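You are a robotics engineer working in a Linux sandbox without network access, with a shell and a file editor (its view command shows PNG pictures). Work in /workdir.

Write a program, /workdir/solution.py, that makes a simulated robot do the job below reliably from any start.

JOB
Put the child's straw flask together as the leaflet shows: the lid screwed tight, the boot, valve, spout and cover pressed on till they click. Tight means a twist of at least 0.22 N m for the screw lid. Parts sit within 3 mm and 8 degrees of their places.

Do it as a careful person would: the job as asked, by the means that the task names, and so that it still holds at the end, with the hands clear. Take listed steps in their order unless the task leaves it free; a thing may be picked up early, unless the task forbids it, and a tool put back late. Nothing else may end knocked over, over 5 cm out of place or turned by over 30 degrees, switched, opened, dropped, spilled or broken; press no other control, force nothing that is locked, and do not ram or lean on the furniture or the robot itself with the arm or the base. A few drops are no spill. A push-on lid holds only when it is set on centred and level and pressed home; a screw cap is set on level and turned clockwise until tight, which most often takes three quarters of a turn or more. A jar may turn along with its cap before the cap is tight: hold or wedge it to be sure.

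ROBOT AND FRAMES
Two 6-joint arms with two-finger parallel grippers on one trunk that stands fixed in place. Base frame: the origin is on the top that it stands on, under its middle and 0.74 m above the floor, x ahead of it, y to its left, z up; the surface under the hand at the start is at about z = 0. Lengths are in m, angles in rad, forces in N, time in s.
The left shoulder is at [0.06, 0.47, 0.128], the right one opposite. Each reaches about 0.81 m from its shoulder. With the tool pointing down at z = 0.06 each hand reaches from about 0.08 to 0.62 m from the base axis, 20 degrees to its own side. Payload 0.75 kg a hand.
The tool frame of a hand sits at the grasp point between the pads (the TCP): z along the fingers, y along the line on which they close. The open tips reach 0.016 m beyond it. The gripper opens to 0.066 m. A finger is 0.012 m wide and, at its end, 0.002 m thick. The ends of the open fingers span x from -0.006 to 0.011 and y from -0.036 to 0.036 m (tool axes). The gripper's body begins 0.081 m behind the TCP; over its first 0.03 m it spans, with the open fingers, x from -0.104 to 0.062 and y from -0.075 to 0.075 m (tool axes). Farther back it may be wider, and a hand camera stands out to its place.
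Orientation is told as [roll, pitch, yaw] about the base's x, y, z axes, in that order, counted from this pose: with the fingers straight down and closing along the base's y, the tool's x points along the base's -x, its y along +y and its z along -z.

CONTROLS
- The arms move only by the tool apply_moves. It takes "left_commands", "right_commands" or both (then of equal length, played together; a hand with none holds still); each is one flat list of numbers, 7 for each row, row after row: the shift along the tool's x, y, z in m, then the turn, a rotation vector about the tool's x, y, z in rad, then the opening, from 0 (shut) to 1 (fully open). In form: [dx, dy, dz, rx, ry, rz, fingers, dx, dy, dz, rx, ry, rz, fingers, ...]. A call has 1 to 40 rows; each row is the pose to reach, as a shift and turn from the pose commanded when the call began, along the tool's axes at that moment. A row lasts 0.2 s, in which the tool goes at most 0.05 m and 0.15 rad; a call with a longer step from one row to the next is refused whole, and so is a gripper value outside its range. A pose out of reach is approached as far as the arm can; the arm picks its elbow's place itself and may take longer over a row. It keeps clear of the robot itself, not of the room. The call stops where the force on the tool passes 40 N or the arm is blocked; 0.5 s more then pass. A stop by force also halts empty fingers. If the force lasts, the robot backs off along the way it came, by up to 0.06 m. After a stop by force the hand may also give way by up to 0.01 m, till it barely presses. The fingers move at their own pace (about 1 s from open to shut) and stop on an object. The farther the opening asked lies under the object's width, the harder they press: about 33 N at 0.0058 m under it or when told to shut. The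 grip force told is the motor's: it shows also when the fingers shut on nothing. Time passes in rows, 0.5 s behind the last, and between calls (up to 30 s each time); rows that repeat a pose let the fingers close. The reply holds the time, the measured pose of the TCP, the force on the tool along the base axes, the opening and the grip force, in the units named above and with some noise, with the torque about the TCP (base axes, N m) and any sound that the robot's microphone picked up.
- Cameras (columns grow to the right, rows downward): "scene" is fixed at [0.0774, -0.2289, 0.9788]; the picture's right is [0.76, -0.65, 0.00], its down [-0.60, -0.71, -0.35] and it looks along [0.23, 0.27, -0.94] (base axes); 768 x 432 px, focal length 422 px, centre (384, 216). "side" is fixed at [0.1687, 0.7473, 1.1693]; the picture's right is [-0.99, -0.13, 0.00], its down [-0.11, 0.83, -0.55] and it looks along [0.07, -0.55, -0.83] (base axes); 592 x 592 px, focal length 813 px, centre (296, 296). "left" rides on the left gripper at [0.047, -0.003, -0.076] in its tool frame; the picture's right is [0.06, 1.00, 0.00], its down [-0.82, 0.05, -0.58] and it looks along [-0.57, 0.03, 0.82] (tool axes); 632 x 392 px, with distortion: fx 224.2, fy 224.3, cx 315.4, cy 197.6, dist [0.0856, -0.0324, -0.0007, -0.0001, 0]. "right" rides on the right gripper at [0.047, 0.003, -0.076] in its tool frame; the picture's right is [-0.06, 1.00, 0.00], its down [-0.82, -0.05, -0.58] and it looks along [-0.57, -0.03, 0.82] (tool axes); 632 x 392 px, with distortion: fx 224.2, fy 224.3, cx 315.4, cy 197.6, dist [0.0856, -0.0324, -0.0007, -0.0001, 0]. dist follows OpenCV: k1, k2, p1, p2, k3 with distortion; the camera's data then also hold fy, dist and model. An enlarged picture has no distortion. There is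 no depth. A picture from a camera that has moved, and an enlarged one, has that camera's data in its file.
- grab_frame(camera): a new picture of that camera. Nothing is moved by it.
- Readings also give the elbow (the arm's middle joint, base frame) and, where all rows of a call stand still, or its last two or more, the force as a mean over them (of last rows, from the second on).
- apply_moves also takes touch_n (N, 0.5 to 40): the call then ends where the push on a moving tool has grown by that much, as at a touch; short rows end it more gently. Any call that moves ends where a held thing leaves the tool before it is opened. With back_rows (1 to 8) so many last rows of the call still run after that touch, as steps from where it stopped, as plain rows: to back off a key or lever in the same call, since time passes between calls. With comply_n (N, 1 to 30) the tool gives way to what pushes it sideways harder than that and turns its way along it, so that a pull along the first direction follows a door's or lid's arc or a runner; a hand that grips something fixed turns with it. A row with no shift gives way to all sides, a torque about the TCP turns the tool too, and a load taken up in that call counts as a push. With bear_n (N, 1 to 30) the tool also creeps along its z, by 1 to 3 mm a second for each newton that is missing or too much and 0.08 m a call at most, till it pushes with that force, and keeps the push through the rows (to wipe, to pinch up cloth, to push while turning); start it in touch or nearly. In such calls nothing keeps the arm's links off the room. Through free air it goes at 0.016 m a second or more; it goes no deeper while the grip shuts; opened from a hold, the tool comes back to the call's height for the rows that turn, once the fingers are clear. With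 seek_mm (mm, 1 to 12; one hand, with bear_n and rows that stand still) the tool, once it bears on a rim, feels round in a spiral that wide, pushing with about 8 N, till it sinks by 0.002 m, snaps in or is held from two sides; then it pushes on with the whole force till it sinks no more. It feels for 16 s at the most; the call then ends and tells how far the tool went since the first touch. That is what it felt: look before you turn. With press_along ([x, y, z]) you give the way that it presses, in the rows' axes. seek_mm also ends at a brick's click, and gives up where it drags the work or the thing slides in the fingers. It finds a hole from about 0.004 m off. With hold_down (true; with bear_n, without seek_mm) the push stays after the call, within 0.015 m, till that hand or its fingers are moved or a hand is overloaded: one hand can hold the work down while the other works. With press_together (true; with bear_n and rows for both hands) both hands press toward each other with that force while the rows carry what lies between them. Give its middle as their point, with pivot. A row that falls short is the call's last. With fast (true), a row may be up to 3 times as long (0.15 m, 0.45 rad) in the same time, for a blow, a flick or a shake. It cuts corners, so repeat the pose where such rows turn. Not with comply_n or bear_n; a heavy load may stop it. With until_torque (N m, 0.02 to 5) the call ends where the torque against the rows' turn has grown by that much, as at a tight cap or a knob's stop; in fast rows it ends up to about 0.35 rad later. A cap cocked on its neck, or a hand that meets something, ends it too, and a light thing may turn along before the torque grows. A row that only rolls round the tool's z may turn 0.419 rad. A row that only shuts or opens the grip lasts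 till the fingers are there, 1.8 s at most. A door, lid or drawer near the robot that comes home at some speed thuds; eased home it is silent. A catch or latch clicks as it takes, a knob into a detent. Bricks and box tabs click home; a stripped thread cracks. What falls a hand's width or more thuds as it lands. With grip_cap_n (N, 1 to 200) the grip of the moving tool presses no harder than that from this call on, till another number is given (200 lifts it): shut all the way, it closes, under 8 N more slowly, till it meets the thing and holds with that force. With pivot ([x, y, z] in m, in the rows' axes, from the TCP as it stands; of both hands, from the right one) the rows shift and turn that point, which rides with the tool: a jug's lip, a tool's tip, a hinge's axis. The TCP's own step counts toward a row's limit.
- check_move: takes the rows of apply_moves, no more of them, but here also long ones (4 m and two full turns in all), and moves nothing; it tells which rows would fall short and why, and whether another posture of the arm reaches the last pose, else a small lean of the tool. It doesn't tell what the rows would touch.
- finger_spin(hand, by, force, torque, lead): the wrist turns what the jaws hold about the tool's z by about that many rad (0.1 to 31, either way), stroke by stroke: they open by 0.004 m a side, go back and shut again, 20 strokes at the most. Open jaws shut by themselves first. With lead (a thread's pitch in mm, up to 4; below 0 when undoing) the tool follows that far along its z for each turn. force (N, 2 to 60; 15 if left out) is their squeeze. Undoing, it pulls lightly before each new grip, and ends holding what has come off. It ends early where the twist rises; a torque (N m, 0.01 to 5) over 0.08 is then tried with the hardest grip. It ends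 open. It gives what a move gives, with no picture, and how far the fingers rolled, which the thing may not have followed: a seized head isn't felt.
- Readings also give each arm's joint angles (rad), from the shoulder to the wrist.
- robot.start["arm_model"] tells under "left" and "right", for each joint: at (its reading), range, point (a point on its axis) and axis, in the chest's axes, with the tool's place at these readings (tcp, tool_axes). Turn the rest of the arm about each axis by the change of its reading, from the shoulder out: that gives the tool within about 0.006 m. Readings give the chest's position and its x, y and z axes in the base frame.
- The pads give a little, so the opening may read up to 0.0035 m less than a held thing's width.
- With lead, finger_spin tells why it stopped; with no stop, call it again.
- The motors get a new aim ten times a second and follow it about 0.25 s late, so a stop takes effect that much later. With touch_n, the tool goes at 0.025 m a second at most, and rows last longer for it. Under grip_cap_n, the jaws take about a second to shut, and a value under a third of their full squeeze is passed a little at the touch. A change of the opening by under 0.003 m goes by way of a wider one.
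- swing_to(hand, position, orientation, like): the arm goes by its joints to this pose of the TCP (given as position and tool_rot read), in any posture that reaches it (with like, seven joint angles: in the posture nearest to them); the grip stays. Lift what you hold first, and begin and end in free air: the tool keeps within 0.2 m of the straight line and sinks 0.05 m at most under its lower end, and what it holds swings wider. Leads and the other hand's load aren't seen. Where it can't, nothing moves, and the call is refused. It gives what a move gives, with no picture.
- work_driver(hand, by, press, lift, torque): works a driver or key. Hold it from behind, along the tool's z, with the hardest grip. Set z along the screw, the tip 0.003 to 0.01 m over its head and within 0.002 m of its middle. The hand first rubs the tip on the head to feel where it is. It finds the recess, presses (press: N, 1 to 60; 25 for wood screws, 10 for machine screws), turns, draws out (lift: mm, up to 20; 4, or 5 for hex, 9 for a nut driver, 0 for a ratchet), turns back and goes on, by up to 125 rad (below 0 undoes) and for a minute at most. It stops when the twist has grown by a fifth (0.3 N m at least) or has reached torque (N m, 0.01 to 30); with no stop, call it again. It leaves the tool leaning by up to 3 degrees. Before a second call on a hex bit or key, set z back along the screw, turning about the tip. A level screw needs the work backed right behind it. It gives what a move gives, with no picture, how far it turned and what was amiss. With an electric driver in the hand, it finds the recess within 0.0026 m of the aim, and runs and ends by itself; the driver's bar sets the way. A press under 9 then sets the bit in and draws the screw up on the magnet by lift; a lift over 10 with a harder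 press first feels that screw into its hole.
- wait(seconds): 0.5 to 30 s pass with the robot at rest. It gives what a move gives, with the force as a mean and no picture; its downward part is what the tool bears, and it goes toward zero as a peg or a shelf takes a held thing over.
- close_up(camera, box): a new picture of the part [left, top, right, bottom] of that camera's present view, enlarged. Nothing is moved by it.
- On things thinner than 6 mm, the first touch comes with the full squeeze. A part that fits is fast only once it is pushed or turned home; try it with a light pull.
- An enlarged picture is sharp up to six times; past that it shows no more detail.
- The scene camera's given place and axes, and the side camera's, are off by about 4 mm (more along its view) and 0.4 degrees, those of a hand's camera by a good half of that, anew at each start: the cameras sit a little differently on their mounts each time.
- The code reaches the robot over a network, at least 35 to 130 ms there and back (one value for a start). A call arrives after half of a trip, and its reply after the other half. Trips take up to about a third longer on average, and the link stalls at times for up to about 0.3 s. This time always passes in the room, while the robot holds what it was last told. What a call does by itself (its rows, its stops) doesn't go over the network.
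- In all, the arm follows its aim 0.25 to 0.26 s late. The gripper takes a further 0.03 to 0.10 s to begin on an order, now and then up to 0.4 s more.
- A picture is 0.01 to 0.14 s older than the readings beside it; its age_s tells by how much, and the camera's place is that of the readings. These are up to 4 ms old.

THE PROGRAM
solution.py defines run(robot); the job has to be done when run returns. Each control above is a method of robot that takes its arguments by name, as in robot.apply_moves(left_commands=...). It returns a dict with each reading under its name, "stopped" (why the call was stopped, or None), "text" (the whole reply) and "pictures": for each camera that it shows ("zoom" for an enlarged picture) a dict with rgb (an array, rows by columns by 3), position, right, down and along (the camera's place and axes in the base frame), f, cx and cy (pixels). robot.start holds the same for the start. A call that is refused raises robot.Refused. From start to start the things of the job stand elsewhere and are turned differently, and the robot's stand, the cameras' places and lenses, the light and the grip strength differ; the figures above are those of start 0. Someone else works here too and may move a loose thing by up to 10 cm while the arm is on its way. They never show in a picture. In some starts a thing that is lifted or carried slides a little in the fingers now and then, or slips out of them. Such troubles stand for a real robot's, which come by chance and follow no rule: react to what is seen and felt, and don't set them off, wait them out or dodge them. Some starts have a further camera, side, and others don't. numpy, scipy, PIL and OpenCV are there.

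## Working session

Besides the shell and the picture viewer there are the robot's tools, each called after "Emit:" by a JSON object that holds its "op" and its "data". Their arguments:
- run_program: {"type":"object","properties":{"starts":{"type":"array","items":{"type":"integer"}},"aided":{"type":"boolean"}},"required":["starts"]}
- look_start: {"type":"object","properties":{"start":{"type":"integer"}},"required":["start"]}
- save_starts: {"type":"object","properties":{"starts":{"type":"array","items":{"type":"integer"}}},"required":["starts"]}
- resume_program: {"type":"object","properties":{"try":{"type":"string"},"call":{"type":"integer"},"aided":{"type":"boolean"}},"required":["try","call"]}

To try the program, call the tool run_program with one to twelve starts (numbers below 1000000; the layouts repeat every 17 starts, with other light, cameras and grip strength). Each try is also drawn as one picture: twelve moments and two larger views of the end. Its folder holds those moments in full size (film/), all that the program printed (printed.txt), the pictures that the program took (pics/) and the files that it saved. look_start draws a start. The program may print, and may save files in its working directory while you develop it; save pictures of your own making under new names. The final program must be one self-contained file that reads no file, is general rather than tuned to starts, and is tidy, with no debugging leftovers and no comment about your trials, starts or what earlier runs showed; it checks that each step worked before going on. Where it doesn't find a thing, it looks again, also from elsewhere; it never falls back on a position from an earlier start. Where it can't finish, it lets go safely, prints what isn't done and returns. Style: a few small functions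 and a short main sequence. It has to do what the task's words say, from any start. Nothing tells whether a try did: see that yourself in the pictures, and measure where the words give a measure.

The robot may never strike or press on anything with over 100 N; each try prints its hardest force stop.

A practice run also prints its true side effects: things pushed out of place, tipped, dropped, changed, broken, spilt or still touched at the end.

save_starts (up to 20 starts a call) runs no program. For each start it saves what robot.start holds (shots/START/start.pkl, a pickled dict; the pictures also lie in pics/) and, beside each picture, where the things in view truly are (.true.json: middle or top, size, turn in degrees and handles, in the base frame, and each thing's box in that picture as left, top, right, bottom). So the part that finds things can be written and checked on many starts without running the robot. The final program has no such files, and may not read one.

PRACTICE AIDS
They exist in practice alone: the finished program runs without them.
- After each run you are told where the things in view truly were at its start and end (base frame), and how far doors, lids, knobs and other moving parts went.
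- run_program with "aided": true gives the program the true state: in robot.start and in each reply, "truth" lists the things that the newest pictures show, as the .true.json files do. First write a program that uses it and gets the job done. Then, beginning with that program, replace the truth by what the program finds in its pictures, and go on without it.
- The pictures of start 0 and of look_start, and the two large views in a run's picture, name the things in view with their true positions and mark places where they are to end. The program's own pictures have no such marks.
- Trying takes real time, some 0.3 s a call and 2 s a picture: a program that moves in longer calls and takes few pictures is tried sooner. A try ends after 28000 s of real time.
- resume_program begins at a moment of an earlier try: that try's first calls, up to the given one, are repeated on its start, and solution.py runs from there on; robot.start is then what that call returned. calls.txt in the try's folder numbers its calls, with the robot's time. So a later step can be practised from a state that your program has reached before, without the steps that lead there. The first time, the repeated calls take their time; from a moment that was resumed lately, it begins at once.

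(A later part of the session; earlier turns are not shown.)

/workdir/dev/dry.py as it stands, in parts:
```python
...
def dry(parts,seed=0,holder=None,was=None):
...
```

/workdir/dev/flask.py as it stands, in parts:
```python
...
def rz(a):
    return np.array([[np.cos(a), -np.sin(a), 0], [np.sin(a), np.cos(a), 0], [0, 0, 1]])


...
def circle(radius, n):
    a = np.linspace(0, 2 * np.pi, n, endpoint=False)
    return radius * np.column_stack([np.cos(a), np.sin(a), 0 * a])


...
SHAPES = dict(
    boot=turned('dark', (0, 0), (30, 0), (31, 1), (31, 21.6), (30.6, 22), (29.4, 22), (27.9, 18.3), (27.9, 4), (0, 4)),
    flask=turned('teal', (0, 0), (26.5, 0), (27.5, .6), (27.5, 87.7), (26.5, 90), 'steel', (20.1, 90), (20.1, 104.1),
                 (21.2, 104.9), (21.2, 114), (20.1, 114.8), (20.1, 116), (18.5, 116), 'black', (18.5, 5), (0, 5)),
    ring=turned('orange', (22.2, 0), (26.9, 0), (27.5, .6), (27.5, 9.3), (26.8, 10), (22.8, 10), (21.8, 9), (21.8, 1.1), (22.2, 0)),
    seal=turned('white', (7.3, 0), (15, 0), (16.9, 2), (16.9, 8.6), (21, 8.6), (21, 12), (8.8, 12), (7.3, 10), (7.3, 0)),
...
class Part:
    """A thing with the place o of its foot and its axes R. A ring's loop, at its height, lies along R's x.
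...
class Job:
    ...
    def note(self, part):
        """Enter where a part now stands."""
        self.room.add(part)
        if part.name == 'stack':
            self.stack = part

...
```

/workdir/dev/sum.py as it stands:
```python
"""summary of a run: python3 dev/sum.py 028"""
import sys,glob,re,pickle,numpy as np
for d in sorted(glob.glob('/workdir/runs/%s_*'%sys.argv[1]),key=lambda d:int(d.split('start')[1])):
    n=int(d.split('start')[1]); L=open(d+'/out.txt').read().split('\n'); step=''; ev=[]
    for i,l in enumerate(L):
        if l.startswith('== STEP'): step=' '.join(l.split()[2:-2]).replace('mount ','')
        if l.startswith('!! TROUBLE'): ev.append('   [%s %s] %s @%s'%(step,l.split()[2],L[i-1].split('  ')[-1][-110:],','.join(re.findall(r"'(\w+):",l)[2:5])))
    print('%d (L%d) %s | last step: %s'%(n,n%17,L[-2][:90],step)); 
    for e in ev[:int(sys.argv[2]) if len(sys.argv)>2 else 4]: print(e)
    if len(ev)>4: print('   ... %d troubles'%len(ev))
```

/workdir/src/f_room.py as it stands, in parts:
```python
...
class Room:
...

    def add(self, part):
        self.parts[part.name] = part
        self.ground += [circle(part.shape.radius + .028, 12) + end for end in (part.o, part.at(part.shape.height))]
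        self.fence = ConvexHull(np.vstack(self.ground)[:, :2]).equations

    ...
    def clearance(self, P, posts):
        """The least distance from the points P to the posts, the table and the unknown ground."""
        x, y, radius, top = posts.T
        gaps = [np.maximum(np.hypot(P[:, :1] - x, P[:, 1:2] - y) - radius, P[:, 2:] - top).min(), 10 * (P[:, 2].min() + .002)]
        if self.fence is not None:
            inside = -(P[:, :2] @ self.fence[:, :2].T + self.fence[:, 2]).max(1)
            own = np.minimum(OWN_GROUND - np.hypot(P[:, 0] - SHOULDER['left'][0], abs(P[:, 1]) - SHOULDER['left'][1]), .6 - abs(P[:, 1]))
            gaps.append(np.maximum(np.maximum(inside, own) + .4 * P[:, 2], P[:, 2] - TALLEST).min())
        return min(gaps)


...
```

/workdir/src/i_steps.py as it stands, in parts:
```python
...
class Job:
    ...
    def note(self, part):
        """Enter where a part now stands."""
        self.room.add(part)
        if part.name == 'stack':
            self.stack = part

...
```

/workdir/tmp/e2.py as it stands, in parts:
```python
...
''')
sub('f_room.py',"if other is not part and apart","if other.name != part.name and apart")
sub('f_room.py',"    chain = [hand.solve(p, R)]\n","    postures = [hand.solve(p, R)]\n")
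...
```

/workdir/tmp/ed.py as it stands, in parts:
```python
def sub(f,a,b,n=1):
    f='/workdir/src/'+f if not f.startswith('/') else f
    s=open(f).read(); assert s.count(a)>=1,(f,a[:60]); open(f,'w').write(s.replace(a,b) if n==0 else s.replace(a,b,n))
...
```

View /workdir/tmp/a.png

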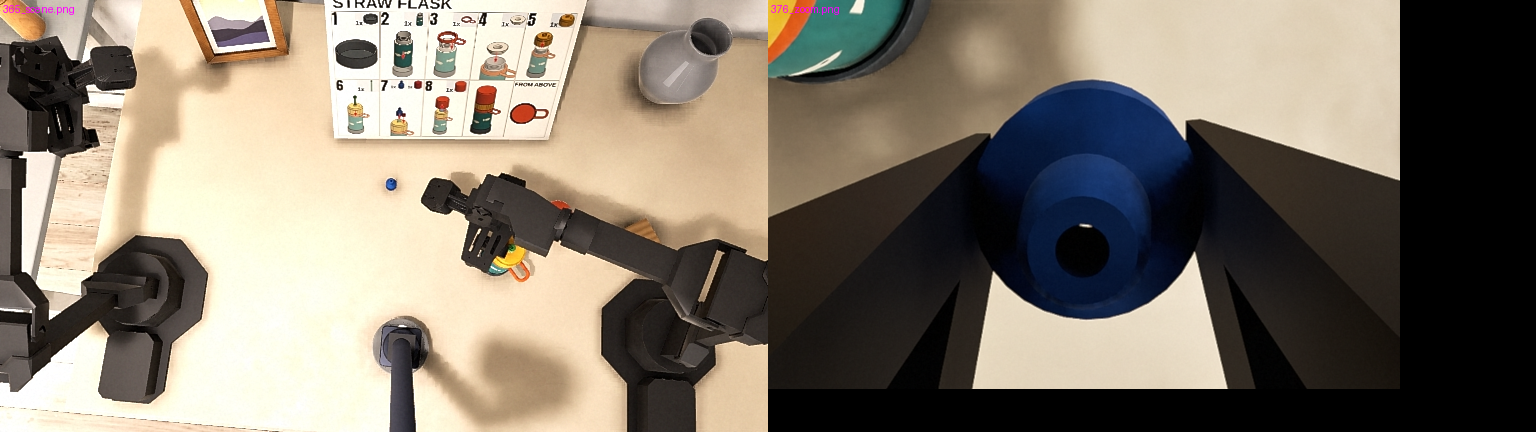

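```bash
cd /workdir && export OMP_NUM_THREADS=1 OPENBLAS_NUM_THREADS=1 && python3 - <<'E'
import sys; sys.path.insert(0,'/workdir/tmp')
from ed import *
sub('f_room.py','''    def add(self, part):
        self.parts[part.name] = part
        self.ground += [circle(part.shape.radius + .028, 12)''','''    def add(self, part, margin):
        """Enter a part, and take the ground to be free within this margin of it."""
        self.parts[part.name] = part
        self.ground += [circle(part.shape.radius + margin, 12)''')
sub('f_room.py',"inside = -(P[:, :2] @ self.fence[:, :2].T + self.fence[:, 2]).max(1)","inside = .03 * (1 - self.care) - (P[:, :2] @ self.fence[:, :2].T + self.fence[:, 2]).max(1)")
sub('i_steps.py',"self.room.add(part)","self.room.add(part, .012 if self.upset else .028)")
E
python3 dev/build.py; grep -n "room.add\|upset" dev/dry.py dev/dry2.py; cat dev/dry2.py; cat dev/dry.py; cp dev/full.py solution.py
```

```text
dev/dry.py:39:        job.room.add(F.Part('holder',(parts['straw'][0] if holder is None else holder)*np.array([1,1,0]),shape=F.HOLDER))
"""perturbed dry runs: python3 dev/dry2.py move|lie seed0 seed1"""
import sys; sys.path.insert(0,'/workdir/dev')
from dry import *
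import dry as D
L=layouts()
def case(kind,seed):
    rng=np.random.default_rng(seed); k=seed%17; parts={n:(np.array(o,float),F.rz(y)) for n,(o,y) in L[k].items()}
    names=[n for n in parts if n!='straw'] if kind=='move' else ['flask','straw','straw','spout','valve','cover']
    n=names[rng.integers(len(names))]; o,R=parts[n]
    others=np.array([*F.POLE,*[q for m,(p,S) in parts.items() if m!=n for q in F.Part(m,p,S).posts()],(*parts['straw'][0][:2],.042,.036)])
    while True:
        a=rng.uniform(0,6.28); d=rng.uniform(.05,.1); new=o+[d*np.cos(a),d*np.sin(a),0]; S=R
        if kind=='lie':
            t=rng.uniform(); new=new*t+(1-t)*np.array([.24,-.15,0])+[*rng.normal(0,.04,2),0]; S=F.rz(rng.uniform(0,6.28))@F.ry(np.pi/2); new[2]=F.SHAPES[n].radius
        P=np.array(F.Part(n,new,S).posts())
        gap=(np.hypot(P[:,None,0]-others[:,0],P[:,None,1]-others[:,1])-P[:,None,2]-others[:,2]).min()
        if gap>.012 and min(F.apart(q,s) for s in F.SHOULDER.values() for q in P)>.14 and new[0]<max(.5,o[0]) and abs(new[1])<.55 and new[0]>min(o[0],0): break
    parts[n]=(new,S)
    return k,n,parts,gap
def go(kind,seed):
    k,n,parts,gap=case(kind,seed)
    ev,job,t=dry(parts,seed,L[k]['straw'][0],L[k][n][0])
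    return '%s %d L%d %s(%.0f,%.0f) az%.1f gap %.0f %.0fs: %s'%('FAIL' if 'TROUBLE' in ev else 'ok',seed,k,n,*parts[n][0][:2]*1e3,np.arctan2(parts[n][1][1,2],parts[n][1][0,2]),gap*1e3,t,ev)
if __name__=='__main__':
    for seed in (range(int(sys.argv[2]),int(sys.argv[3])) if len(sys.argv)==4 else map(int,sys.argv[2].split(','))): print(go(sys.argv[1],seed),flush=True)
"""dry run of planning: perfect robot, perfect sight"""
import sys,pickle,time,numpy as np; sys.path.insert(0,'/workdir/dev')
import flask as F, tr
from prof import SHORT
class Rb:
    Refused=KeyError
    def __init__(s): s.start=pickle.load(open('/workdir/shots/0/start.pkl','rb')); s.log=[]
import os; EV=[]; V=os.environ.get('V')
def trace(kind,*a):
    if kind=='shut': h=a[0]; EV.append('%s:%s%.1f'%(a[1].name[:3],h.side[0],np.arccos(-h.pose()[1][2,2]))+('@%.0f,%.0f'%tuple(a[1].o[:2]*100) if V else ''))
    if kind=='step': pass
    if kind=="travel" and a[1]<.002: EV.append("!%.0f"%(a[1]*1e3))
    if kind=='trouble':
        if 'no hand' in str(sys.exc_info()[1]) and JOB[0].room.care>.1: EV.append('RELAX'); return
        import traceback; EV.append('TROUBLE %s %s'%(sys.exc_info()[1],[f.name for f in traceback.extract_tb(sys.exc_info()[2])])); raise SystemExit
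F.trace=trace; F.print=lambda *a:0
def send(s,aims,**o):
    for a in F.in_rows(s.side,s.aim,aims):
        (p,R),(p0,R0)=F.links(s.side,a)[-1],F.links(s.side,s.aim)[-1]
        if np.linalg.norm(p-p0)>.05 or np.linalg.norm(F.angle(R@R0.T))>.15: EV.append('STEP')
        s.aim=s.q=a
    s.stopped='torque' if 'until_torque' in o else None; s.torque=np.ones(3); s.heard='snap'
    s.opening=s.grip*.066 if s.grip else s.width
    ROWS[0]+=len(aims)
ROWS=[0]
def watch(s,part): s.part=part; s.width=.055 if s.side=='left' and part.name=='stack' and 'lid' in JOB[0].heights else part.facts.width
JOB=[None]
def swing(s,q): s.aim=s.q=q; EV.append('swing')
F.Arm.swing=swing; F.Arm.send=send; F.Arm.slack=lambda s,q:(np.zeros(6),np.zeros(6)); F.Arm.strain=lambda s,p,f:np.zeros(6)
F.Hand.veil=lambda *a:None; F.Hand.watch=watch; F.Hand.look=lambda s,*a,**k:True; F.Hand.measure=lambda s,part,*a,**k:part; F.Hand.seat_camera=lambda s:True
def dry(parts,seed=0,holder=None,was=None):
    rng=np.random.default_rng(seed); peg=np.roll(np.arange(180)==0,rng.integers(180))*1.
    F.find_peg=lambda *a:peg
    def survey(job):
        if job.room.parts: return
        for n,(o,yaw) in parts.items():
            p=F.Part(n,o,F.rz(yaw) if np.ndim(yaw)==0 else yaw); job.note(F.stacked({},p) if n=='boot' else p)
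        if was is not None: job.room.ground.append(F.circle(.045,12)+was)
        job.room.add(F.Part('holder',(parts['straw'][0] if holder is None else holder)*np.array([1,1,0]),shape=F.HOLDER))
    F.survey=survey; EV.clear(); ROWS[0]=0
    J=F.Job
    def mk(rb): JOB[0]=J(rb); return JOB[0]
    F.Job=mk; t=time.time()
    try: F.run(Rb())
    except SystemExit: pass
    finally: F.Job=J
    return ' '.join(EV),JOB[0],time.time()-t
def layouts():
    from prof import true_base
    L=pickle.load(open('/workdir/tmp/layouts.pkl','rb'))
    return {k:{SHORT[n]:(true_base(t),np.radians(t['yaw'])) for n,t in T.items() if n in SHORT and SHORT[n] in F.SHAPES} for k,T in L.items()}
if __name__=='__main__':
    L=layouts()
    for k in [int(a) for a in sys.argv[1:]] or sorted(L):
        ev,job,t=dry(L[k],k); print(k,(job.stack.o[:2]*1e3).round(),'%.0fs %d rows'%(t,ROWS[0]),ev,flush=True)
```

```bash
cd /workdir && export OMP_NUM_THREADS=1 OPENBLAS_NUM_THREADS=1 && sed -i 's/shape=F.HOLDER))$/shape=F.HOLDER),.028)/' dev/dry.py && python3 - <<'E'
s=open('/workdir/dev/dry.py').read()
s=s.replace("p=F.Part(n,o,F.rz(yaw) if np.ndim(yaw)==0 else yaw); job.note(","p=F.Part(n,o,F.rz(yaw) if np.ndim(yaw)==0 else yaw); job.upset=n==MOVED[0]; job.note(")
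s=s.replace("JOB=[None]","JOB=[None]; MOVED=[None]")
s=s.replace("if was is not None: job.room.ground.append(F.circle(.045,12)+was)","job.upset=False\n        if was is not None: job.room.ground.append(F.circle(F.SHAPES[MOVED[0]].radius+.028,12)+was)")
open('/workdir/dev/dry.py','w').write(s)
s=open('/workdir/dev/dry2.py').read()
s=s.replace("    ev,job,t=dry(","    D.MOVED[0]=n; ev,job,t=dry(")
open('/workdir/dev/dry2.py','w').write(s)
E
cp -r src tmp/src_032; (nohup nice -n 15 sh -c "python3 dev/dry.py > tmp/o1 2>&1; python3 dev/dry2.py move 0 60 > tmp/o2 2>&1" >/dev/null 2>&1 &) ; sleep 1
```

```text
(no output)
```

Emit:
{"op": "run_program", "data": {"starts": [121,132,133,134,135,136,137,139,140,141,142,143], "aided": true}}

```text
start 121: the program ran to its end; ended at 637 s after 343 calls; force stops 0; side effects: none; picture: runs/032_start121/film.png
truly, at the start (base frame, m): rubber flask boot middle [0.209, 0.081, 0.011], turned 7.0 degrees; carrying ring middle [0.229, 0.339, 0.005], turned -152.0 degrees; mouth seal middle [0.126, 0.164, 0.006], turned -39.0 degrees; drinking straw middle [0.248, -0.361, 0.07], turned 52.0 degrees; small steel flask middle [0.097, 0.286, 0.058], turned -39.0 degrees; screw lid middle [0.239, -0.256, 0.019], turned -59.0 degrees; air valve middle [0.193, -0.034, 0.006], turned 175.0 degrees; drinking spout middle [0.228, -0.013, 0.017], turned 175.0 degrees; spout cover middle [0.081, -0.275, 0.023], turned 15.0 degrees; straw flask leaflet middle [0.432, 0.091, 0.133], turned -95.0 degrees; photo frame middle [0.533, 0.461, 0.104], turned -78.0 degrees; straw holder middle [0.248, -0.361, 0.018], turned -122.0 degrees; round vase middle [0.51, -0.38, 0.095], turned -70.0 degrees
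truly, at the end (base frame, m): rubber flask boot middle [0.199, -0.202, 0.011], turned -14.0 degrees; carrying ring middle [0.216, -0.203, 0.099], turned -5.0 degrees; mouth seal middle [0.199, -0.202, 0.118], turned -81.0 degrees; drinking straw middle [0.2, -0.202, 0.086], turned 74.0 degrees; small steel flask middle [0.199, -0.202, 0.062], turned -88.0 degrees; screw lid middle [0.199, -0.202, 0.125], turned -80.0 degrees; air valve middle [0.202, -0.219, 0.143], turned -136.0 degrees; drinking spout middle [0.199, -0.202, 0.154], turned -172.0 degrees; spout cover middle [0.199, -0.202, 0.153], turned -147.0 degrees; straw holder middle [0.248, -0.362, 0.018], turned -122.0 degrees; photo frame middle [0.533, 0.461, 0.104], turned -78.0 degrees; round vase middle [0.51, -0.38, 0.095], turned -70.0 degrees

start 132: the program ran to its end; ended at 905 s after 509 calls; force stops 6, the hardest at 43 N; side effects: none; picture: runs/032_start132/film.png
truly, at the start (base frame, m): rubber flask boot middle [0.268, -0.088, 0.011], turned -101.0 degrees; carrying ring middle [0.274, 0.188, 0.005], turned -60.0 degrees; mouth seal middle [0.364, 0.064, 0.006], turned -42.0 degrees; drinking straw middle [0.267, -0.458, 0.07], turned 126.0 degrees; small steel flask middle [0.055, 0.112, 0.058], turned 107.0 degrees; screw lid middle [0.24, 0.034, 0.019], turned -134.0 degrees; air valve middle [0.096, -0.1, 0.006], turned 22.0 degrees; drinking spout middle [0.381, -0.206, 0.017], turned 27.0 degrees; spout cover middle [0.217, -0.244, 0.023], turned -7.0 degrees; straw flask leaflet middle [0.517, -0.071, 0.133], turned -91.0 degrees; photo frame middle [0.583, 0.311, 0.104], turned -78.0 degrees; straw holder middle [0.267, -0.458, 0.018], turned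 -48.0 degrees
truly, at the end (base frame, m): rubber flask boot middle [0.218, -0.139, 0.011], turned -78.0 degrees; carrying ring middle [0.228, -0.126, 0.099], turned 54.0 degrees; mouth seal middle [0.218, -0.139, 0.118], turned -26.0 degrees; drinking straw middle [0.016, -0.224, 0.005], turned 138.0 degrees; small steel flask middle [0.218, -0.139, 0.062], turned 49.0 degrees; screw lid middle [0.218, -0.139, 0.125], turned -128.0 degrees; air valve middle [0.096, -0.1, 0.006], turned 22.0 degrees; drinking spout middle [0.381, -0.206, 0.017], turned 27.0 degrees; spout cover middle [0.217, -0.244, 0.023], turned -7.0 degrees; straw holder middle [0.267, -0.458, 0.018], turned -48.0 degrees; round vase middle [0.56, -0.53, 0.095], turned -70.0 degrees; photo frame middle [0.583, 0.311, 0.104], turned -78.0 degrees

start 133: the program ran to its end; ended at 752 s after 383 calls; force stops 0; side effects: none; picture: runs/032_start133/film.png
truly, at the start (base frame, m): rubber flask boot middle [0.269, -0.059, 0.011], turned -96.0 degrees; carrying ring middle [0.583, 0.162, 0.005], turned -5.0 degrees; mouth seal middle [0.432, 0.033, 0.006], turned -58.0 degrees; drinking straw middle [0.277, -0.498, 0.07], turned 93.0 degrees; small steel flask middle [0.2, 0.27, 0.058], turned 163.0 degrees; screw lid middle [0.381, -0.146, 0.019], turned -46.0 degrees; air valve middle [0.409, -0.306, 0.006], turned -64.0 degrees; drinking spout middle [0.338, -0.329, 0.017], turned 66.0 degrees; spout cover middle [0.271, -0.22, 0.023], turned 43.0 degrees; straw flask leaflet middle [0.647, -0.17, 0.133], turned -85.0 degrees; photo frame middle [0.683, 0.311, 0.104], turned -78.0 degrees; straw holder middle [0.277, -0.498, 0.018], turned -81.0 degrees
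truly, at the end (base frame, m): rubber flask boot middle [0.2, -0.125, 0.011], turned -80.0 degrees; carrying ring middle [0.189, -0.138, 0.099], turned -130.0 degrees; mouth seal middle [0.2, -0.124, 0.118], turned -38.0 degrees; drinking straw middle [0.2, -0.125, 0.086], turned 155.0 degrees; small steel flask middle [0.2, -0.125, 0.062], turned 134.0 degrees; screw lid middle [0.2, -0.125, 0.125], turned -21.0 degrees; drinking spout middle [0.2, -0.125, 0.154], turned 40.0 degrees; spout cover middle [0.2, -0.125, 0.153], turned 126.0 degrees; straw holder middle [0.278, -0.497, 0.018], turned -81.0 degrees

start 134: the program ran to its end; ended at 654 s after 361 calls; force stops 0; side effects: none; picture: runs/032_start134/film.png
truly, at the start (base frame, m): rubber flask boot middle [0.096, -0.181, 0.011], turned 155.0 degrees; carrying ring middle [0.464, 0.331, 0.005], turned 60.0 degrees; mouth seal middle [0.167, 0.031, 0.006], turned 131.0 degrees; drinking straw middle [0.464, -0.264, 0.07], turned 122.0 degrees; small steel flask middle [0.365, 0.12, 0.058], turned 168.0 degrees; screw lid middle [0.309, -0.177, 0.019], turned 56.0 degrees; air valve middle [0.22, 0.169, 0.006], turned -145.0 degrees; drinking spout middle [0.563, -0.23, 0.017], turned -22.0 degrees; spout cover middle [0.356, 0.009, 0.023], turned -91.0 degrees; straw holder middle [0.464, -0.264, 0.018], turned -52.0 degrees; straw flask leaflet middle [0.642, 0.014, 0.133], turned -88.0 degrees; photo frame middle [0.683, 0.411, 0.104], turned -78.0 degrees; round vase middle [0.66, -0.43, 0.095], turned -70.0 degrees
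truly, at the end (base frame, m): rubber flask boot middle [0.196, -0.149, 0.011], turned 121.0 degrees; carrying ring middle [0.185, -0.161, 0.099], turned -136.0 degrees; mouth seal middle [0.197, -0.149, 0.118], turned 103.0 degrees; drinking straw middle [0.197, -0.15, 0.086], turned -169.0 degrees; small steel flask middle [0.196, -0.149, 0.062], turned 111.0 degrees; screw lid middle [0.196, -0.149, 0.125], turned 70.0 degrees; air valve middle [0.202, -0.133, 0.143], turned -156.0 degrees; drinking spout middle [0.196, -0.149, 0.154], turned -100.0 degrees; spout cover middle [0.196, -0.149, 0.153], turned -78.0 degrees; straw holder middle [0.464, -0.264, 0.018], turned -52.0 degrees

start 135: the program ran to its end; ended at 649 s after 354 calls; force stops 0; side effects: none; picture: runs/032_start135/film.png
truly, at the start (base frame, m): rubber flask boot middle [0.154, -0.209, 0.011], turned 21.0 degrees; carrying ring middle [0.139, 0.156, 0.005], turned -85.0 degrees; mouth seal middle [0.243, 0.375, 0.006], turned 26.0 degrees; drinking straw middle [0.11, -0.323, 0.07], turned 95.0 degrees; small steel flask middle [0.148, -0.092, 0.058], turned -59.0 degrees; screw lid middle [0.171, 0.264, 0.019], turned -148.0 degrees; air valve middle [0.254, 0.048, 0.006], turned 93.0 degrees; drinking spout middle [-0.074, -0.1, 0.017], turned -137.0 degrees; spout cover middle [0.184, 0.008, 0.023], turned 13.0 degrees; straw flask leaflet middle [0.445, 0.066, 0.133], turned -92.0 degrees; round vase middle [0.46, -0.38, 0.095], turned -70.0 degrees; straw holder middle [0.11, -0.323, 0.018], turned -79.0 degrees; photo frame middle [0.483, 0.461, 0.104], turned -78.0 degrees
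truly, at the end (base frame, m): rubber flask boot middle [0.18, -0.186, 0.011], turned -87.0 degrees; carrying ring middle [0.186, -0.202, 0.1], turned -69.0 degrees; mouth seal middle [0.18, -0.187, 0.119], turned -8.0 degrees; drinking straw middle [0.181, -0.187, 0.087], turned 160.0 degrees; small steel flask middle [0.18, -0.186, 0.063], turned -67.0 degrees; screw lid middle [0.18, -0.186, 0.126], turned 158.0 degrees; air valve middle [0.164, -0.18, 0.144], turned 79.0 degrees; drinking spout middle [0.18, -0.186, 0.155], turned 130.0 degrees; spout cover middle [0.18, -0.186, 0.154], turned -25.0 degrees; photo frame middle [0.483, 0.461, 0.104], turned -78.0 degrees; round vase middle [0.46, -0.38, 0.095], turned -70.0 degrees; straw holder middle [0.11, -0.325, 0.018], turned -79.0 degrees

start 136: the program ran to its end; ended at 667 s after 364 calls; force stops 0; side effects: none; picture: runs/032_start136/film.png
truly, at the start (base frame, m): rubber flask boot middle [0.197, -0.146, 0.011], turned -98.0 degrees; carrying ring middle [0.173, 0.333, 0.005], turned -13.0 degrees; mouth seal middle [0.42, 0.178, 0.006], turned -131.0 degrees; drinking straw middle [0.464, -0.258, 0.07], turned 113.0 degrees; small steel flask middle [0.209, 0.032, 0.058], turned -92.0 degrees; screw lid middle [0.291, 0.205, 0.019], turned 23.0 degrees; air valve middle [0.495, 0.148, 0.006], turned -126.0 degrees; drinking spout middle [0.236, 0.092, 0.017], turned -83.0 degrees; spout cover middle [0.316, 0.021, 0.023], turned -157.0 degrees; straw holder middle [0.464, -0.258, 0.018], turned -61.0 degrees; straw flask leaflet middle [0.626, 0.158, 0.133], turned -91.0 degrees; round vase middle [0.66, -0.33, 0.095], turned -70.0 degrees
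truly, at the end (base frame, m): rubber flask boot middle [0.195, -0.149, 0.011], turned -104.0 degrees; carrying ring middle [0.184, -0.161, 0.099], turned -129.0 degrees; mouth seal middle [0.195, -0.149, 0.118], turned 133.0 degrees; drinking straw middle [0.194, -0.148, 0.086], turned 172.0 degrees; small steel flask middle [0.195, -0.149, 0.062], turned 179.0 degrees; screw lid middle [0.195, -0.149, 0.125], turned -63.0 degrees; air valve middle [0.203, -0.164, 0.143], turned -176.0 degrees; drinking spout middle [0.195, -0.149, 0.154], turned -32.0 degrees; spout cover middle [0.195, -0.149, 0.153], turned -142.0 degrees; straw holder middle [0.464, -0.258, 0.018], turned -61.0 degrees

start 137: the program ran to its end; ended at 756 s after 405 calls; force stops 0; side effects: none; picture: runs/032_start137/film.png
truly, at the start (base frame, m): rubber flask boot middle [0.207, 0.075, 0.011], turned 77.0 degrees; carrying ring middle [0.1, 0.248, 0.005], turned 55.0 degrees; mouth seal middle [0.368, 0.238, 0.006], turned -77.0 degrees; drinking straw middle [0.347, -0.321, 0.07], turned 75.0 degrees; small steel flask middle [0.239, 0.392, 0.058], turned -58.0 degrees; screw lid middle [0.272, -0.083, 0.019], turned -91.0 degrees; air valve middle [0.43, -0.363, 0.006], turned -74.0 degrees; drinking spout middle [0.339, -0.027, 0.017], turned -1.0 degrees; spout cover middle [0.197, -0.279, 0.023], turned 47.0 degrees; straw holder middle [0.347, -0.321, 0.018], turned -99.0 degrees; straw flask leaflet middle [0.536, 0.058, 0.133], turned -91.0 degrees; round vase middle [0.61, -0.38, 0.095], turned -70.0 degrees
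truly, at the end (base frame, m): rubber flask boot middle [0.165, -0.151, 0.011], turned 102.0 degrees; carrying ring middle [0.148, -0.156, 0.099], turned -163.0 degrees; mouth seal middle [0.165, -0.151, 0.118], turned -2.0 degrees; drinking straw middle [0.164, -0.151, 0.086], turned 130.0 degrees; small steel flask middle [0.165, -0.151, 0.062], turned -100.0 degrees; screw lid middle [0.165, -0.151, 0.125], turned -59.0 degrees; air valve middle [0.173, -0.166, 0.143], turned -70.0 degrees; drinking spout middle [0.165, -0.151, 0.154], turned 51.0 degrees; spout cover middle [0.165, -0.151, 0.153], turned 53.0 degrees; straw holder middle [0.346, -0.321, 0.018], turned -99.0 degrees; photo frame middle [0.633, 0.461, 0.104], turned -78.0 degrees; round vase middle [0.61, -0.38, 0.095], turned -70.0 degrees

start 139: the program ran to its end; ended at 631 s after 344 calls; force stops 0; side effects: none; picture: runs/032_start139/film.png
truly, at the start (base frame, m): rubber flask boot middle [0.267, -0.178, 0.011], turned 148.0 degrees; carrying ring middle [0.329, 0.215, 0.005], turned -4.0 degrees; mouth seal middle [0.419, 0.188, 0.006], turned 116.0 degrees; drinking straw middle [0.386, -0.318, 0.07], turned 65.0 degrees; small steel flask middle [0.298, -0.007, 0.058], turned -156.0 degrees; screw lid middle [0.148, 0.002, 0.019], turned -157.0 degrees; air valve middle [0.212, 0.044, 0.006], turned 156.0 degrees; drinking spout middle [0.308, -0.301, 0.017], turned 49.0 degrees; spout cover middle [0.33, -0.455, 0.023], turned 12.0 degrees; straw holder middle [0.386, -0.318, 0.018], turned -109.0 degrees; straw flask leaflet middle [0.586, -0.042, 0.133], turned -87.0 degrees; round vase middle [0.61, -0.43, 0.095], turned -70.0 degrees
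truly, at the end (base frame, m): rubber flask boot middle [0.262, -0.183, 0.011], turned 128.0 degrees; carrying ring middle [0.245, -0.187, 0.099], turned -165.0 degrees; mouth seal middle [0.262, -0.183, 0.118], turned -107.0 degrees; drinking straw middle [0.262, -0.182, 0.086], turned 87.0 degrees; small steel flask middle [0.262, -0.183, 0.062], turned -132.0 degrees; screw lid middle [0.262, -0.183, 0.125], turned 147.0 degrees; air valve middle [0.247, -0.173, 0.143], turned 75.0 degrees; drinking spout middle [0.262, -0.183, 0.154], turned 71.0 degrees; spout cover middle [0.262, -0.183, 0.153], turned -37.0 degrees; straw holder middle [0.385, -0.317, 0.018], turned -109.0 degrees; round vase middle [0.61, -0.43, 0.095], turned -70.0 degrees; photo frame middle [0.633, 0.411, 0.104], turned -78.0 degrees

start 140: the program ran to its end; ended at 613 s after 341 calls; force stops 0; side effects: none; picture: runs/032_start140/film.png
truly, at the start (base frame, m): rubber flask boot middle [0.225, -0.16, 0.011], turned 138.0 degrees; carrying ring middle [0.234, 0.308, 0.005], turned 41.0 degrees; mouth seal middle [0.248, -0.069, 0.006], turned -155.0 degrees; drinking straw middle [0.232, -0.426, 0.07], turned 115.0 degrees; small steel flask middle [0.234, 0.081, 0.058], turned -167.0 degrees; screw lid middle [0.035, -0.2, 0.019], turned -136.0 degrees; air valve middle [0.316, -0.165, 0.006], turned -135.0 degrees; drinking spout middle [0.303, 0.041, 0.017], turned -102.0 degrees; spout cover middle [0.262, -0.271, 0.023], turned -25.0 degrees; straw flask leaflet middle [0.5, -0.041, 0.133], turned -85.0 degrees; straw holder middle [0.232, -0.426, 0.018], turned -59.0 degrees; round vase middle [0.56, -0.48, 0.095], turned -70.0 degrees
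truly, at the end (base frame, m): rubber flask boot middle [0.176, -0.159, 0.011], turned 120.0 degrees; carrying ring middle [0.16, -0.163, 0.099], turned -167.0 degrees; mouth seal middle [0.176, -0.159, 0.118], turned 172.0 degrees; drinking straw middle [0.176, -0.159, 0.086], turned 166.0 degrees; small steel flask middle [0.176, -0.159, 0.062], turned 158.0 degrees; screw lid middle [0.176, -0.159, 0.125], turned 162.0 degrees; air valve middle [0.16, -0.154, 0.143], turned 85.0 degrees; drinking spout middle [0.176, -0.159, 0.154], turned -139.0 degrees; spout cover middle [0.176, -0.159, 0.153], turned -4.0 degrees; straw holder middle [0.232, -0.426, 0.018], turned -59.0 degrees; round vase middle [0.56, -0.48, 0.095], turned -70.0 degrees; photo frame middle [0.583, 0.361, 0.104], turned -78.0 degrees

start 141: the program ran to its end; ended at 680 s after 364 calls; force stops 0; side effects: none; picture: runs/032_start141/film.png
truly, at the start (base frame, m): rubber flask boot middle [0.074, -0.323, 0.011], turned 82.0 degrees; carrying ring middle [0.091, 0.181, 0.005], turned -78.0 degrees; mouth seal middle [0.224, 0.136, 0.006], turned -130.0 degrees; drinking straw middle [0.284, -0.371, 0.07], turned 60.0 degrees; small steel flask middle [0.176, -0.219, 0.058], turned -20.0 degrees; screw lid middle [0.207, -0.087, 0.019], turned -15.0 degrees; air valve middle [0.312, -0.064, 0.006], turned 51.0 degrees; drinking spout middle [0.235, -0.284, 0.017], turned -112.0 degrees; spout cover middle [0.183, 0.009, 0.023], turned -170.0 degrees; photo frame middle [0.533, 0.361, 0.104], turned -78.0 degrees; straw holder middle [0.284, -0.371, 0.018], turned -114.0 degrees; round vase middle [0.51, -0.48, 0.095], turned -70.0 degrees; salt mill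 middle [0.52, 0.8, 0.09], turned -90.0 degrees; straw flask leaflet middle [0.469, -0.058, 0.133], turned -88.0 degrees
truly, at the end (base frame, m): rubber flask boot middle [0.258, -0.193, 0.011], turned 17.0 degrees; carrying ring middle [0.245, -0.203, 0.099], turned -142.0 degrees; mouth seal middle [0.258, -0.193, 0.118], turned -174.0 degrees; drinking straw middle [0.258, -0.193, 0.086], turned 96.0 degrees; small steel flask middle [0.258, -0.193, 0.062], turned 10.0 degrees; screw lid middle [0.258, -0.193, 0.125], turned -54.0 degrees; air valve middle [0.268, -0.207, 0.145], turned 5.0 degrees; drinking spout middle [0.258, -0.193, 0.154], turned -30.0 degrees; spout cover middle [0.258, -0.193, 0.153], turned 166.0 degrees; straw holder middle [0.282, -0.371, 0.018], turned -114.0 degrees; round vase middle [0.51, -0.48, 0.095], turned -70.0 degrees; photo frame middle [0.533, 0.361, 0.104], turned -78.0 degrees

start 142: the program ran to its end; ended at 703 s after 385 calls; force stops 0; side effects: none; picture: runs/032_start142/film.png
truly, at the start (base frame, m): rubber flask boot middle [0.301, 0.042, 0.011], turned 180.0 degrees; carrying ring middle [0.123, 0.023, 0.005], turned -179.0 degrees; mouth seal middle [0.137, 0.133, 0.006], turned -104.0 degrees; drinking straw middle [0.208, -0.406, 0.07], turned 120.0 degrees; small steel flask middle [0.227, 0.31, 0.058], turned -17.0 degrees; screw lid middle [0.26, -0.307, 0.019], turned -176.0 degrees; air valve middle [0.307, -0.392, 0.006], turned -113.0 degrees; drinking spout middle [0.291, -0.119, 0.017], turned 151.0 degrees; spout cover middle [0.257, -0.215, 0.023], turned -13.0 degrees; straw flask leaflet middle [0.514, 0.001, 0.133], turned -89.0 degrees; round vase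 middle [0.56, -0.43, 0.095], turned -70.0 degrees; straw holder middle [0.208, -0.406, 0.018], turned -54.0 degrees; photo frame middle [0.583, 0.411, 0.104], turned -78.0 degrees
truly, at the end (base frame, m): rubber flask boot middle [0.168, -0.133, 0.011], turned -140.0 degrees; carrying ring middle [0.165, -0.15, 0.099], turned -101.0 degrees; mouth seal middle [0.168, -0.133, 0.118], turned -89.0 degrees; drinking straw middle [0.168, -0.134, 0.086], turned 173.0 degrees; small steel flask middle [0.168, -0.133, 0.062], turned 140.0 degrees; screw lid middle [0.168, -0.133, 0.125], turned -126.0 degrees; air valve middle [0.158, -0.147, 0.143], turned 150.0 degrees; drinking spout middle [0.168, -0.133, 0.154], turned -176.0 degrees; spout cover middle [0.168, -0.133, 0.153], turned -71.0 degrees; straw holder middle [0.207, -0.406, 0.018], turned -54.0 degrees; photo frame middle [0.583, 0.411, 0.104], turned -78.0 degrees; round vase middle [0.56, -0.43, 0.095], turned -70.0 degrees

start 143: the program ran to its end; ended at 2414 s after 1090 calls; force stops 1, the hardest at 41 N; side effects: none; picture: runs/032_start143/film.png
truly, at the start (base frame, m): rubber flask boot middle [0.416, -0.168, 0.011], turned 33.0 degrees; carrying ring middle [0.256, 0.295, 0.005], turned -106.0 degrees; mouth seal middle [0.373, 0.141, 0.006], turned 86.0 degrees; drinking straw middle [0.371, -0.302, 0.07], turned 67.0 degrees; small steel flask middle [0.218, 0.097, 0.058], turned -160.0 degrees; screw lid middle [0.271, -0.166, 0.019], turned -74.0 degrees; air valve middle [0.346, -0.075, 0.006], turned -7.0 degrees; drinking spout middle [0.317, 0.007, 0.017], turned 98.0 degrees; spout cover middle [0.175, -0.226, 0.023], turned -57.0 degrees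; straw holder middle [0.371, -0.302, 0.018], turned -107.0 degrees; straw flask leaflet middle [0.589, -0.083, 0.133], turned -90.0 degrees; round vase middle [0.61, -0.43, 0.095], turned -70.0 degrees
truly, at the end (base frame, m): rubber flask boot middle [0.351, -0.25, 0.011], turned -30.0 degrees; carrying ring middle [0.336, -0.258, 0.099], turned -154.0 degrees; drinking straw middle [0.352, -0.25, 0.086], turned 137.0 degrees; small steel flask middle [0.351, -0.25, 0.062], turned -143.0 degrees; screw lid middle [0.351, -0.25, 0.125], turned -104.0 degrees; air valve middle [0.346, -0.075, 0.006], turned -7.0 degrees; drinking spout middle [0.317, 0.007, 0.017], turned 98.0 degrees; spout cover middle [0.175, -0.226, 0.023], turned -57.0 degrees; straw holder middle [0.379, -0.318, 0.018], turned -112.0 degrees; photo frame middle [0.633, 0.411, 0.104], turned -78.0 degrees; round vase middle [0.61, -0.43, 0.095], turned -70.0 degrees
```

```bash
cd /workdir; python3 dev/sum.py 032 6; awk '/STEP mount straw/,0' runs/032_start132/out.txt | cut -c1-200 | grep -v "spot#.*scene" | head -70
```

```text
121 (L2) END 344 calls 1331 s real 89 cpu | last step: finish
132 (L13) END 510 calls 1749 s real 150 cpu | last step: finish
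   [screw_lid c210] the left hand does not see the flask @steady_flask
   [straw c303] the straw has left the fingers @set_on,line_up,study
   [straw c346] settle x11 last [0.5,-1.1,-3.0] @fetch,pick,close_on
   [straw c373] settle x8 last [0.4,-2.7,-3.0] @fetch,pick,close_on
   [straw c403] settle x10 last [-0.5,-1.8,-2.7] @fetch,pick,close_on
   [straw c431] settle x8 last [1.7,-0.7,-2.8] @fetch,pick,close_on
   ... 9 troubles
133 (L14) END 384 calls 1650 s real 142 cpu | last step: finish
   [screw_lid c203] the left hand does not see the flask @steady_flask
134 (L15) END 362 calls 1410 s real 98 cpu | last step: finish
135 (L16) END 355 calls 1349 s real 71 cpu | last step: finish
136 (L0) END 365 calls 1360 s real 74 cpu | last step: finish
137 (L1) END 406 calls 1561 s real 125 cpu | last step: finish
   [flask c62] pped: stopped in row 16 (right hand): the held thing left the tool; the commanded pose is now the measured one @set_on,line_up,study
   [screw_lid c231] settle x3 last [1.2,0.1,0.3] @regrip,shut_on
139 (L3) END 345 calls 1354 s real 86 cpu | last step: finish
140 (L4) END 342 calls 1320 s real 78 cpu | last step: finish
141 (L5) END 365 calls 1467 s real 105 cpu | last step: finish
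   [flask c60] pped: stopped in row 10 (right hand): the held thing left the tool; the commanded pose is now the measured one @set_on,line_up,study
142 (L6) END 386 calls 1604 s real 96 cpu | last step: finish
   [screw_lid c204] the left hand does not see the flask @steady_flask
143 (L7) END 1091 calls 4025 s real 915 cpu | last step: finish
   [straw c276] ol passed its limit at 41 N (the readings are from after the stop); the commanded pose is now the measured one @set_on,lower,glide
   [straw c330] the straw is not where it was @fetch,pick,close_on
   [straw c454] cannot find: straw @survey
   [straw c582] cannot find: straw @survey
   [straw c705] cannot find: straw @survey
   [straw c828] cannot find: straw @survey
   ... 8 troubles
== STEP mount straw c270 t=478
 look#69 c272 r straw 0.96 [-3.4,4.5,-5.8,-7.5,-28.5] s21 chi 8.6
 look#70 c274 r straw 0.99 [-0.4,-0.1,-0.7,-1.6,4.1] s6 chi 0.6
  settle x6 last [-0.1,1.1,0.7]
 SHUT c280 right straw [275.0,-466.0,4.0] pitch 0.03 q6 0.1 F[0.4, 0.9, 7.3] T[0.01, 0.15, 0.0] open 10.1 grip 33  
 hold#71 c283 r straw 0.99 [-1.0,-4.5,0.9,-24.8,19.2] s12
 look#72 c284 r stack 0.87 [1.2,-0.1,0.8,0.1,-5.1] s14 chi 1.0
 look#73 c286 r stack 0.89 [-0.1,0.1,0.2,-0.5,1.8] s5 chi 0.3
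 hold#74 c288 r straw 0.98 [1.4,-0.6,-0.6,-2.7,-3.4] s12
 look#75 c289 r stack 0.88 [0.2,0.3,0.2,1.8,-0.3] s4 chi 1.8
  settle x8 last [-0.6,1.0,0.3]
 lower c299 0.137 [-0.4,0.0,-3.4] F[-2.0, -3.2, 7.8] T[0.11, -0.01, -0.02] open 9.9 grip 34  
 lower c302 0.031 [-1.3,-4.7,-9.7] F[1.2, 1.5, 37.1] T[-0.16, 0.0, -0.02] open 1.0 grip 33  
 travel c302 r need -30
the straw has left the fingers
!! TROUBLE c303 ['attempt:1857', 'mount:1718', 'set_on:1670', '<genexpr>:1670', 'line_up:1621', 'study:1583', 'check_hold:1490']
   truth boot(218,-139,0) ring(218,-140,94) seal(218,-139,112) straw(173,-67,242 TILT36) flask(218,-139,4) lid(218,-139,106) valve(96,-100,0) spout(381,-206,0) cover(217,-244,0)
 look#82 c316 r straw 0.91 [-3.8,5.3,1.1,-9.3,5.5] s27 chi 1.1
 look#83 c318 r straw 0.97 [2.1,3.8,-5.8,-1.8,1.1] s5 chi 11.7
  settle x6 last [-1.1,0.0,0.5]
 SHUT c324 right straw [172.0,-81.0,7.0] pitch 0.01 q6 0.2 F[-1.1, -4.3, 0.3] T[0.0, 0.01, -0.02] open 12.0 grip 33 thud 
 hold#84 c326 r straw 0.97 [2.6,1.3,-8.5,14.2,-14.1] s12
  settle x2 last [-1.2,0.8,1.4]
 look#85 c333 r straw 0.87 [-8.5,0.4,-13.6,37.0,-37.0] s26 chi 47.6
 chi 23.7
 look#86 c335 r straw 0.95 [3.1,-3.8,3.1,-14.5,14.3] s9 chi 31.6
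 chi 3.0
the right arm was stopped: stopped in row 1 (right hand): the force on the tool passed its limit at 40 N (the readings are from after the stop); the commanded pose is now the measured one
  settle x11 last [0.5,-1.1,-3.0]
!! TROUBLE c346 ['attempt:1857', 'mount:1717', 'fetch:1561', 'pick:1482', 'close_on:1476', 'settle:693', 'glide:675', 'follow:665']
   truth boot(218,-139,0) ring(218,-140,94) seal(218,-139,112) straw(13,-222,-6 TILT88) flask(218,-139,4) lid(218,-139,106) valve(96,-100,0) spout(381,-206,0) cover(217,-244,0)
 look#96 c363 r straw 0.93 [-15.1,7.7,2.0,-0.6,0.6] s29 chi 5.4
 look#97 c365 r straw 0.98 [1.3,0.6,0.3,1.6,-1.6] s9 chi 1.1
the right arm was stopped: stopped in row 1 (right hand): the force on the tool passed its limit at 42 N (the readings are from after the stop); the commanded pose is now the measured one
  settle x8 last [0.4,-2.7,-3.0]
!! TROUBLE c373 ['attempt:1857', 'mount:1717', 'fetch:1561', 'pick:1482', 'close_on:1476', 'settle:693', 'glide:675', 'follow:665']
   truth boot(218,-139,0) ring(218,-140,94) seal(218,-139,112) straw(13,-222,-6 TILT88) flask(218,-139,4) lid(218,-139,106) valve(96,-100,0) spout(381,-206,0) cover(217,-244,0)
 look#107 c391 r straw 0.91 [-6.8,4.0,-4.0,18.1,-18.3] s28 chi 5.1
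 look#108 c393 r straw 0.96 [0.1,0.3,2.2,-11.9,11.7] s8 chi 6.2
the right arm was stopped: stopped in row 1 (right hand): the force on the tool passed its limit at 43 N (the readings are from after the stop); the commanded pose is now the measured one
  settle x10 last [-0.5,-1.8,-2.7]
!! TROUBLE c403 ['attempt:1857', 'mount:1717', 'fetch:1561', 'pick:1482', 'close_on:1476', 'settle:693', 'glide:675', 'follow:665']
   truth boot(218,-139,0) ring(218,-140,94) seal(218,-139,112) straw(13,-222,-6 TILT88) flask(218,-139,4) lid(218,-139,106) valve(96,-100,0) spout(381,-206,0) cover(217,-244,0)
 look#118 c421 r straw 0.96 [-6.5,2.7,0.4,3.0,-3.0] s28 chi 1.2
 look#119 c423 r straw 0.97 [0.5,0.7,0.2,2.1,-2.1] s8 chi 0.5
the right arm was stopped: stopped in row 1 (right hand): the force on the tool passed its limit at 42 N (the readings are from after the stop); the commanded pose is now the measured one
  settle x8 last [1.7,-0.7,-2.8]
!! TROUBLE c431 ['attempt:1857', 'mount:1717', 'fetch:1561', 'pick:1482', 'close_on:1476', 'settle:693', 'glide:675', 'follow:665']
   truth boot(218,-139,0) ring(218,-140,94) seal(218,-139,112) straw(13,-222,-6 TILT88) flask(218,-139,4) lid(218,-139,106) valve(96,-100,0) spout(381,-206,0) cover(217,-244,0)
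 look#129 c449 r straw 0.91 [-0.0,7.0,-6.3,-10.4,9.9] s28 chi 4.6
 look#130 c451 r straw 0.86 [0.4,0.2,0.3,9.0,-9.0] s11 chi 1.0
the fingers missed the straw
  settle x6 last [1.1,-0.8,-1.5]
!! TROUBLE c457 ['attempt:1857', 'mount:1717', 'fetch:1562', 'make_way:1528', 'move:1519', 'pick:1482', 'close_on:1477', 'shut_on:1466']
   truth boot(218,-139,0) ring(218,-140,94) seal(218,-139,112) straw(16,-224,-6 TILT89) flask(218,-139,4) lid(218,-139,106) valve(96,-100,0) spout(381,-206,0) cover(217,-244,0)
 look#139 c474 r straw 0.94 [-5.5,1.7,-0.3,4.6,-4.7] s27 chi 0.8
 look#140 c476 r straw 0.97 [0.8,0.8,0.6,1.6,-1.7] s8 chi 0.7
the right arm was stopped: stopped in row 1 (right hand): the force on the tool passed its limit at 41 N (the readings are from after the stop); the commanded pose is now the measured one
  settle x7 last [0.4,-0.9,-3.4]
!! TROUBLE c483 ['attempt:1857', 'mount:1717', 'fetch:1561', 'pick:1482', 'close_on:1476', 'settle:693', 'glide:675', 'follow:665']
   truth boot(218,-139,0) ring(218,-140,94) seal(218,-139,112) straw(16,-224,-6 TILT88) flask(218,-139,4) lid(218,-139,106) valve(96,-100,0) spout(381,-206,0) cover(217,-244,0)
 look#146 c496 r straw 0.94 [-4.5,1.9,-0.5,7.0,-7.3] s27 chi 0.6
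 look#147 c498 r straw 0.99 [0.1,0.3,0.0,-0.0,0.0] s8 chi 0.3
the right arm was stopped: stopped in row 1 (right hand): the force on the tool passed its limit at 40 N (the readings are from after the stop); the commanded pose is now the measured one
  settle x6 last [1.0,0.1,-3.3]
!! TROUBLE c504 ['attempt:1857', 'mount:1717', 'fetch:1561', 'pick:1482', 'close_on:1476', 'settle:693', 'glide:675', 'follow:665']
   truth boot(218,-139,0) ring(218,-140,94) seal(218,-139,112) straw(16,-224,-6 TILT88) flask(218,-139,4) lid(218,-139,106) valve(96,-100,0) spout(381,-206,0) cover(217,-244,0)
gave up: the right arm was stopped: stopped in row 1 (right hand): the force on the tool passed its limit at 40 N (the readings are from after the stop); the commanded pose is now the measured one. No
   truth flask(218,-139,4) lid(218,-139,106)
== STEP finish c506 t=894
```

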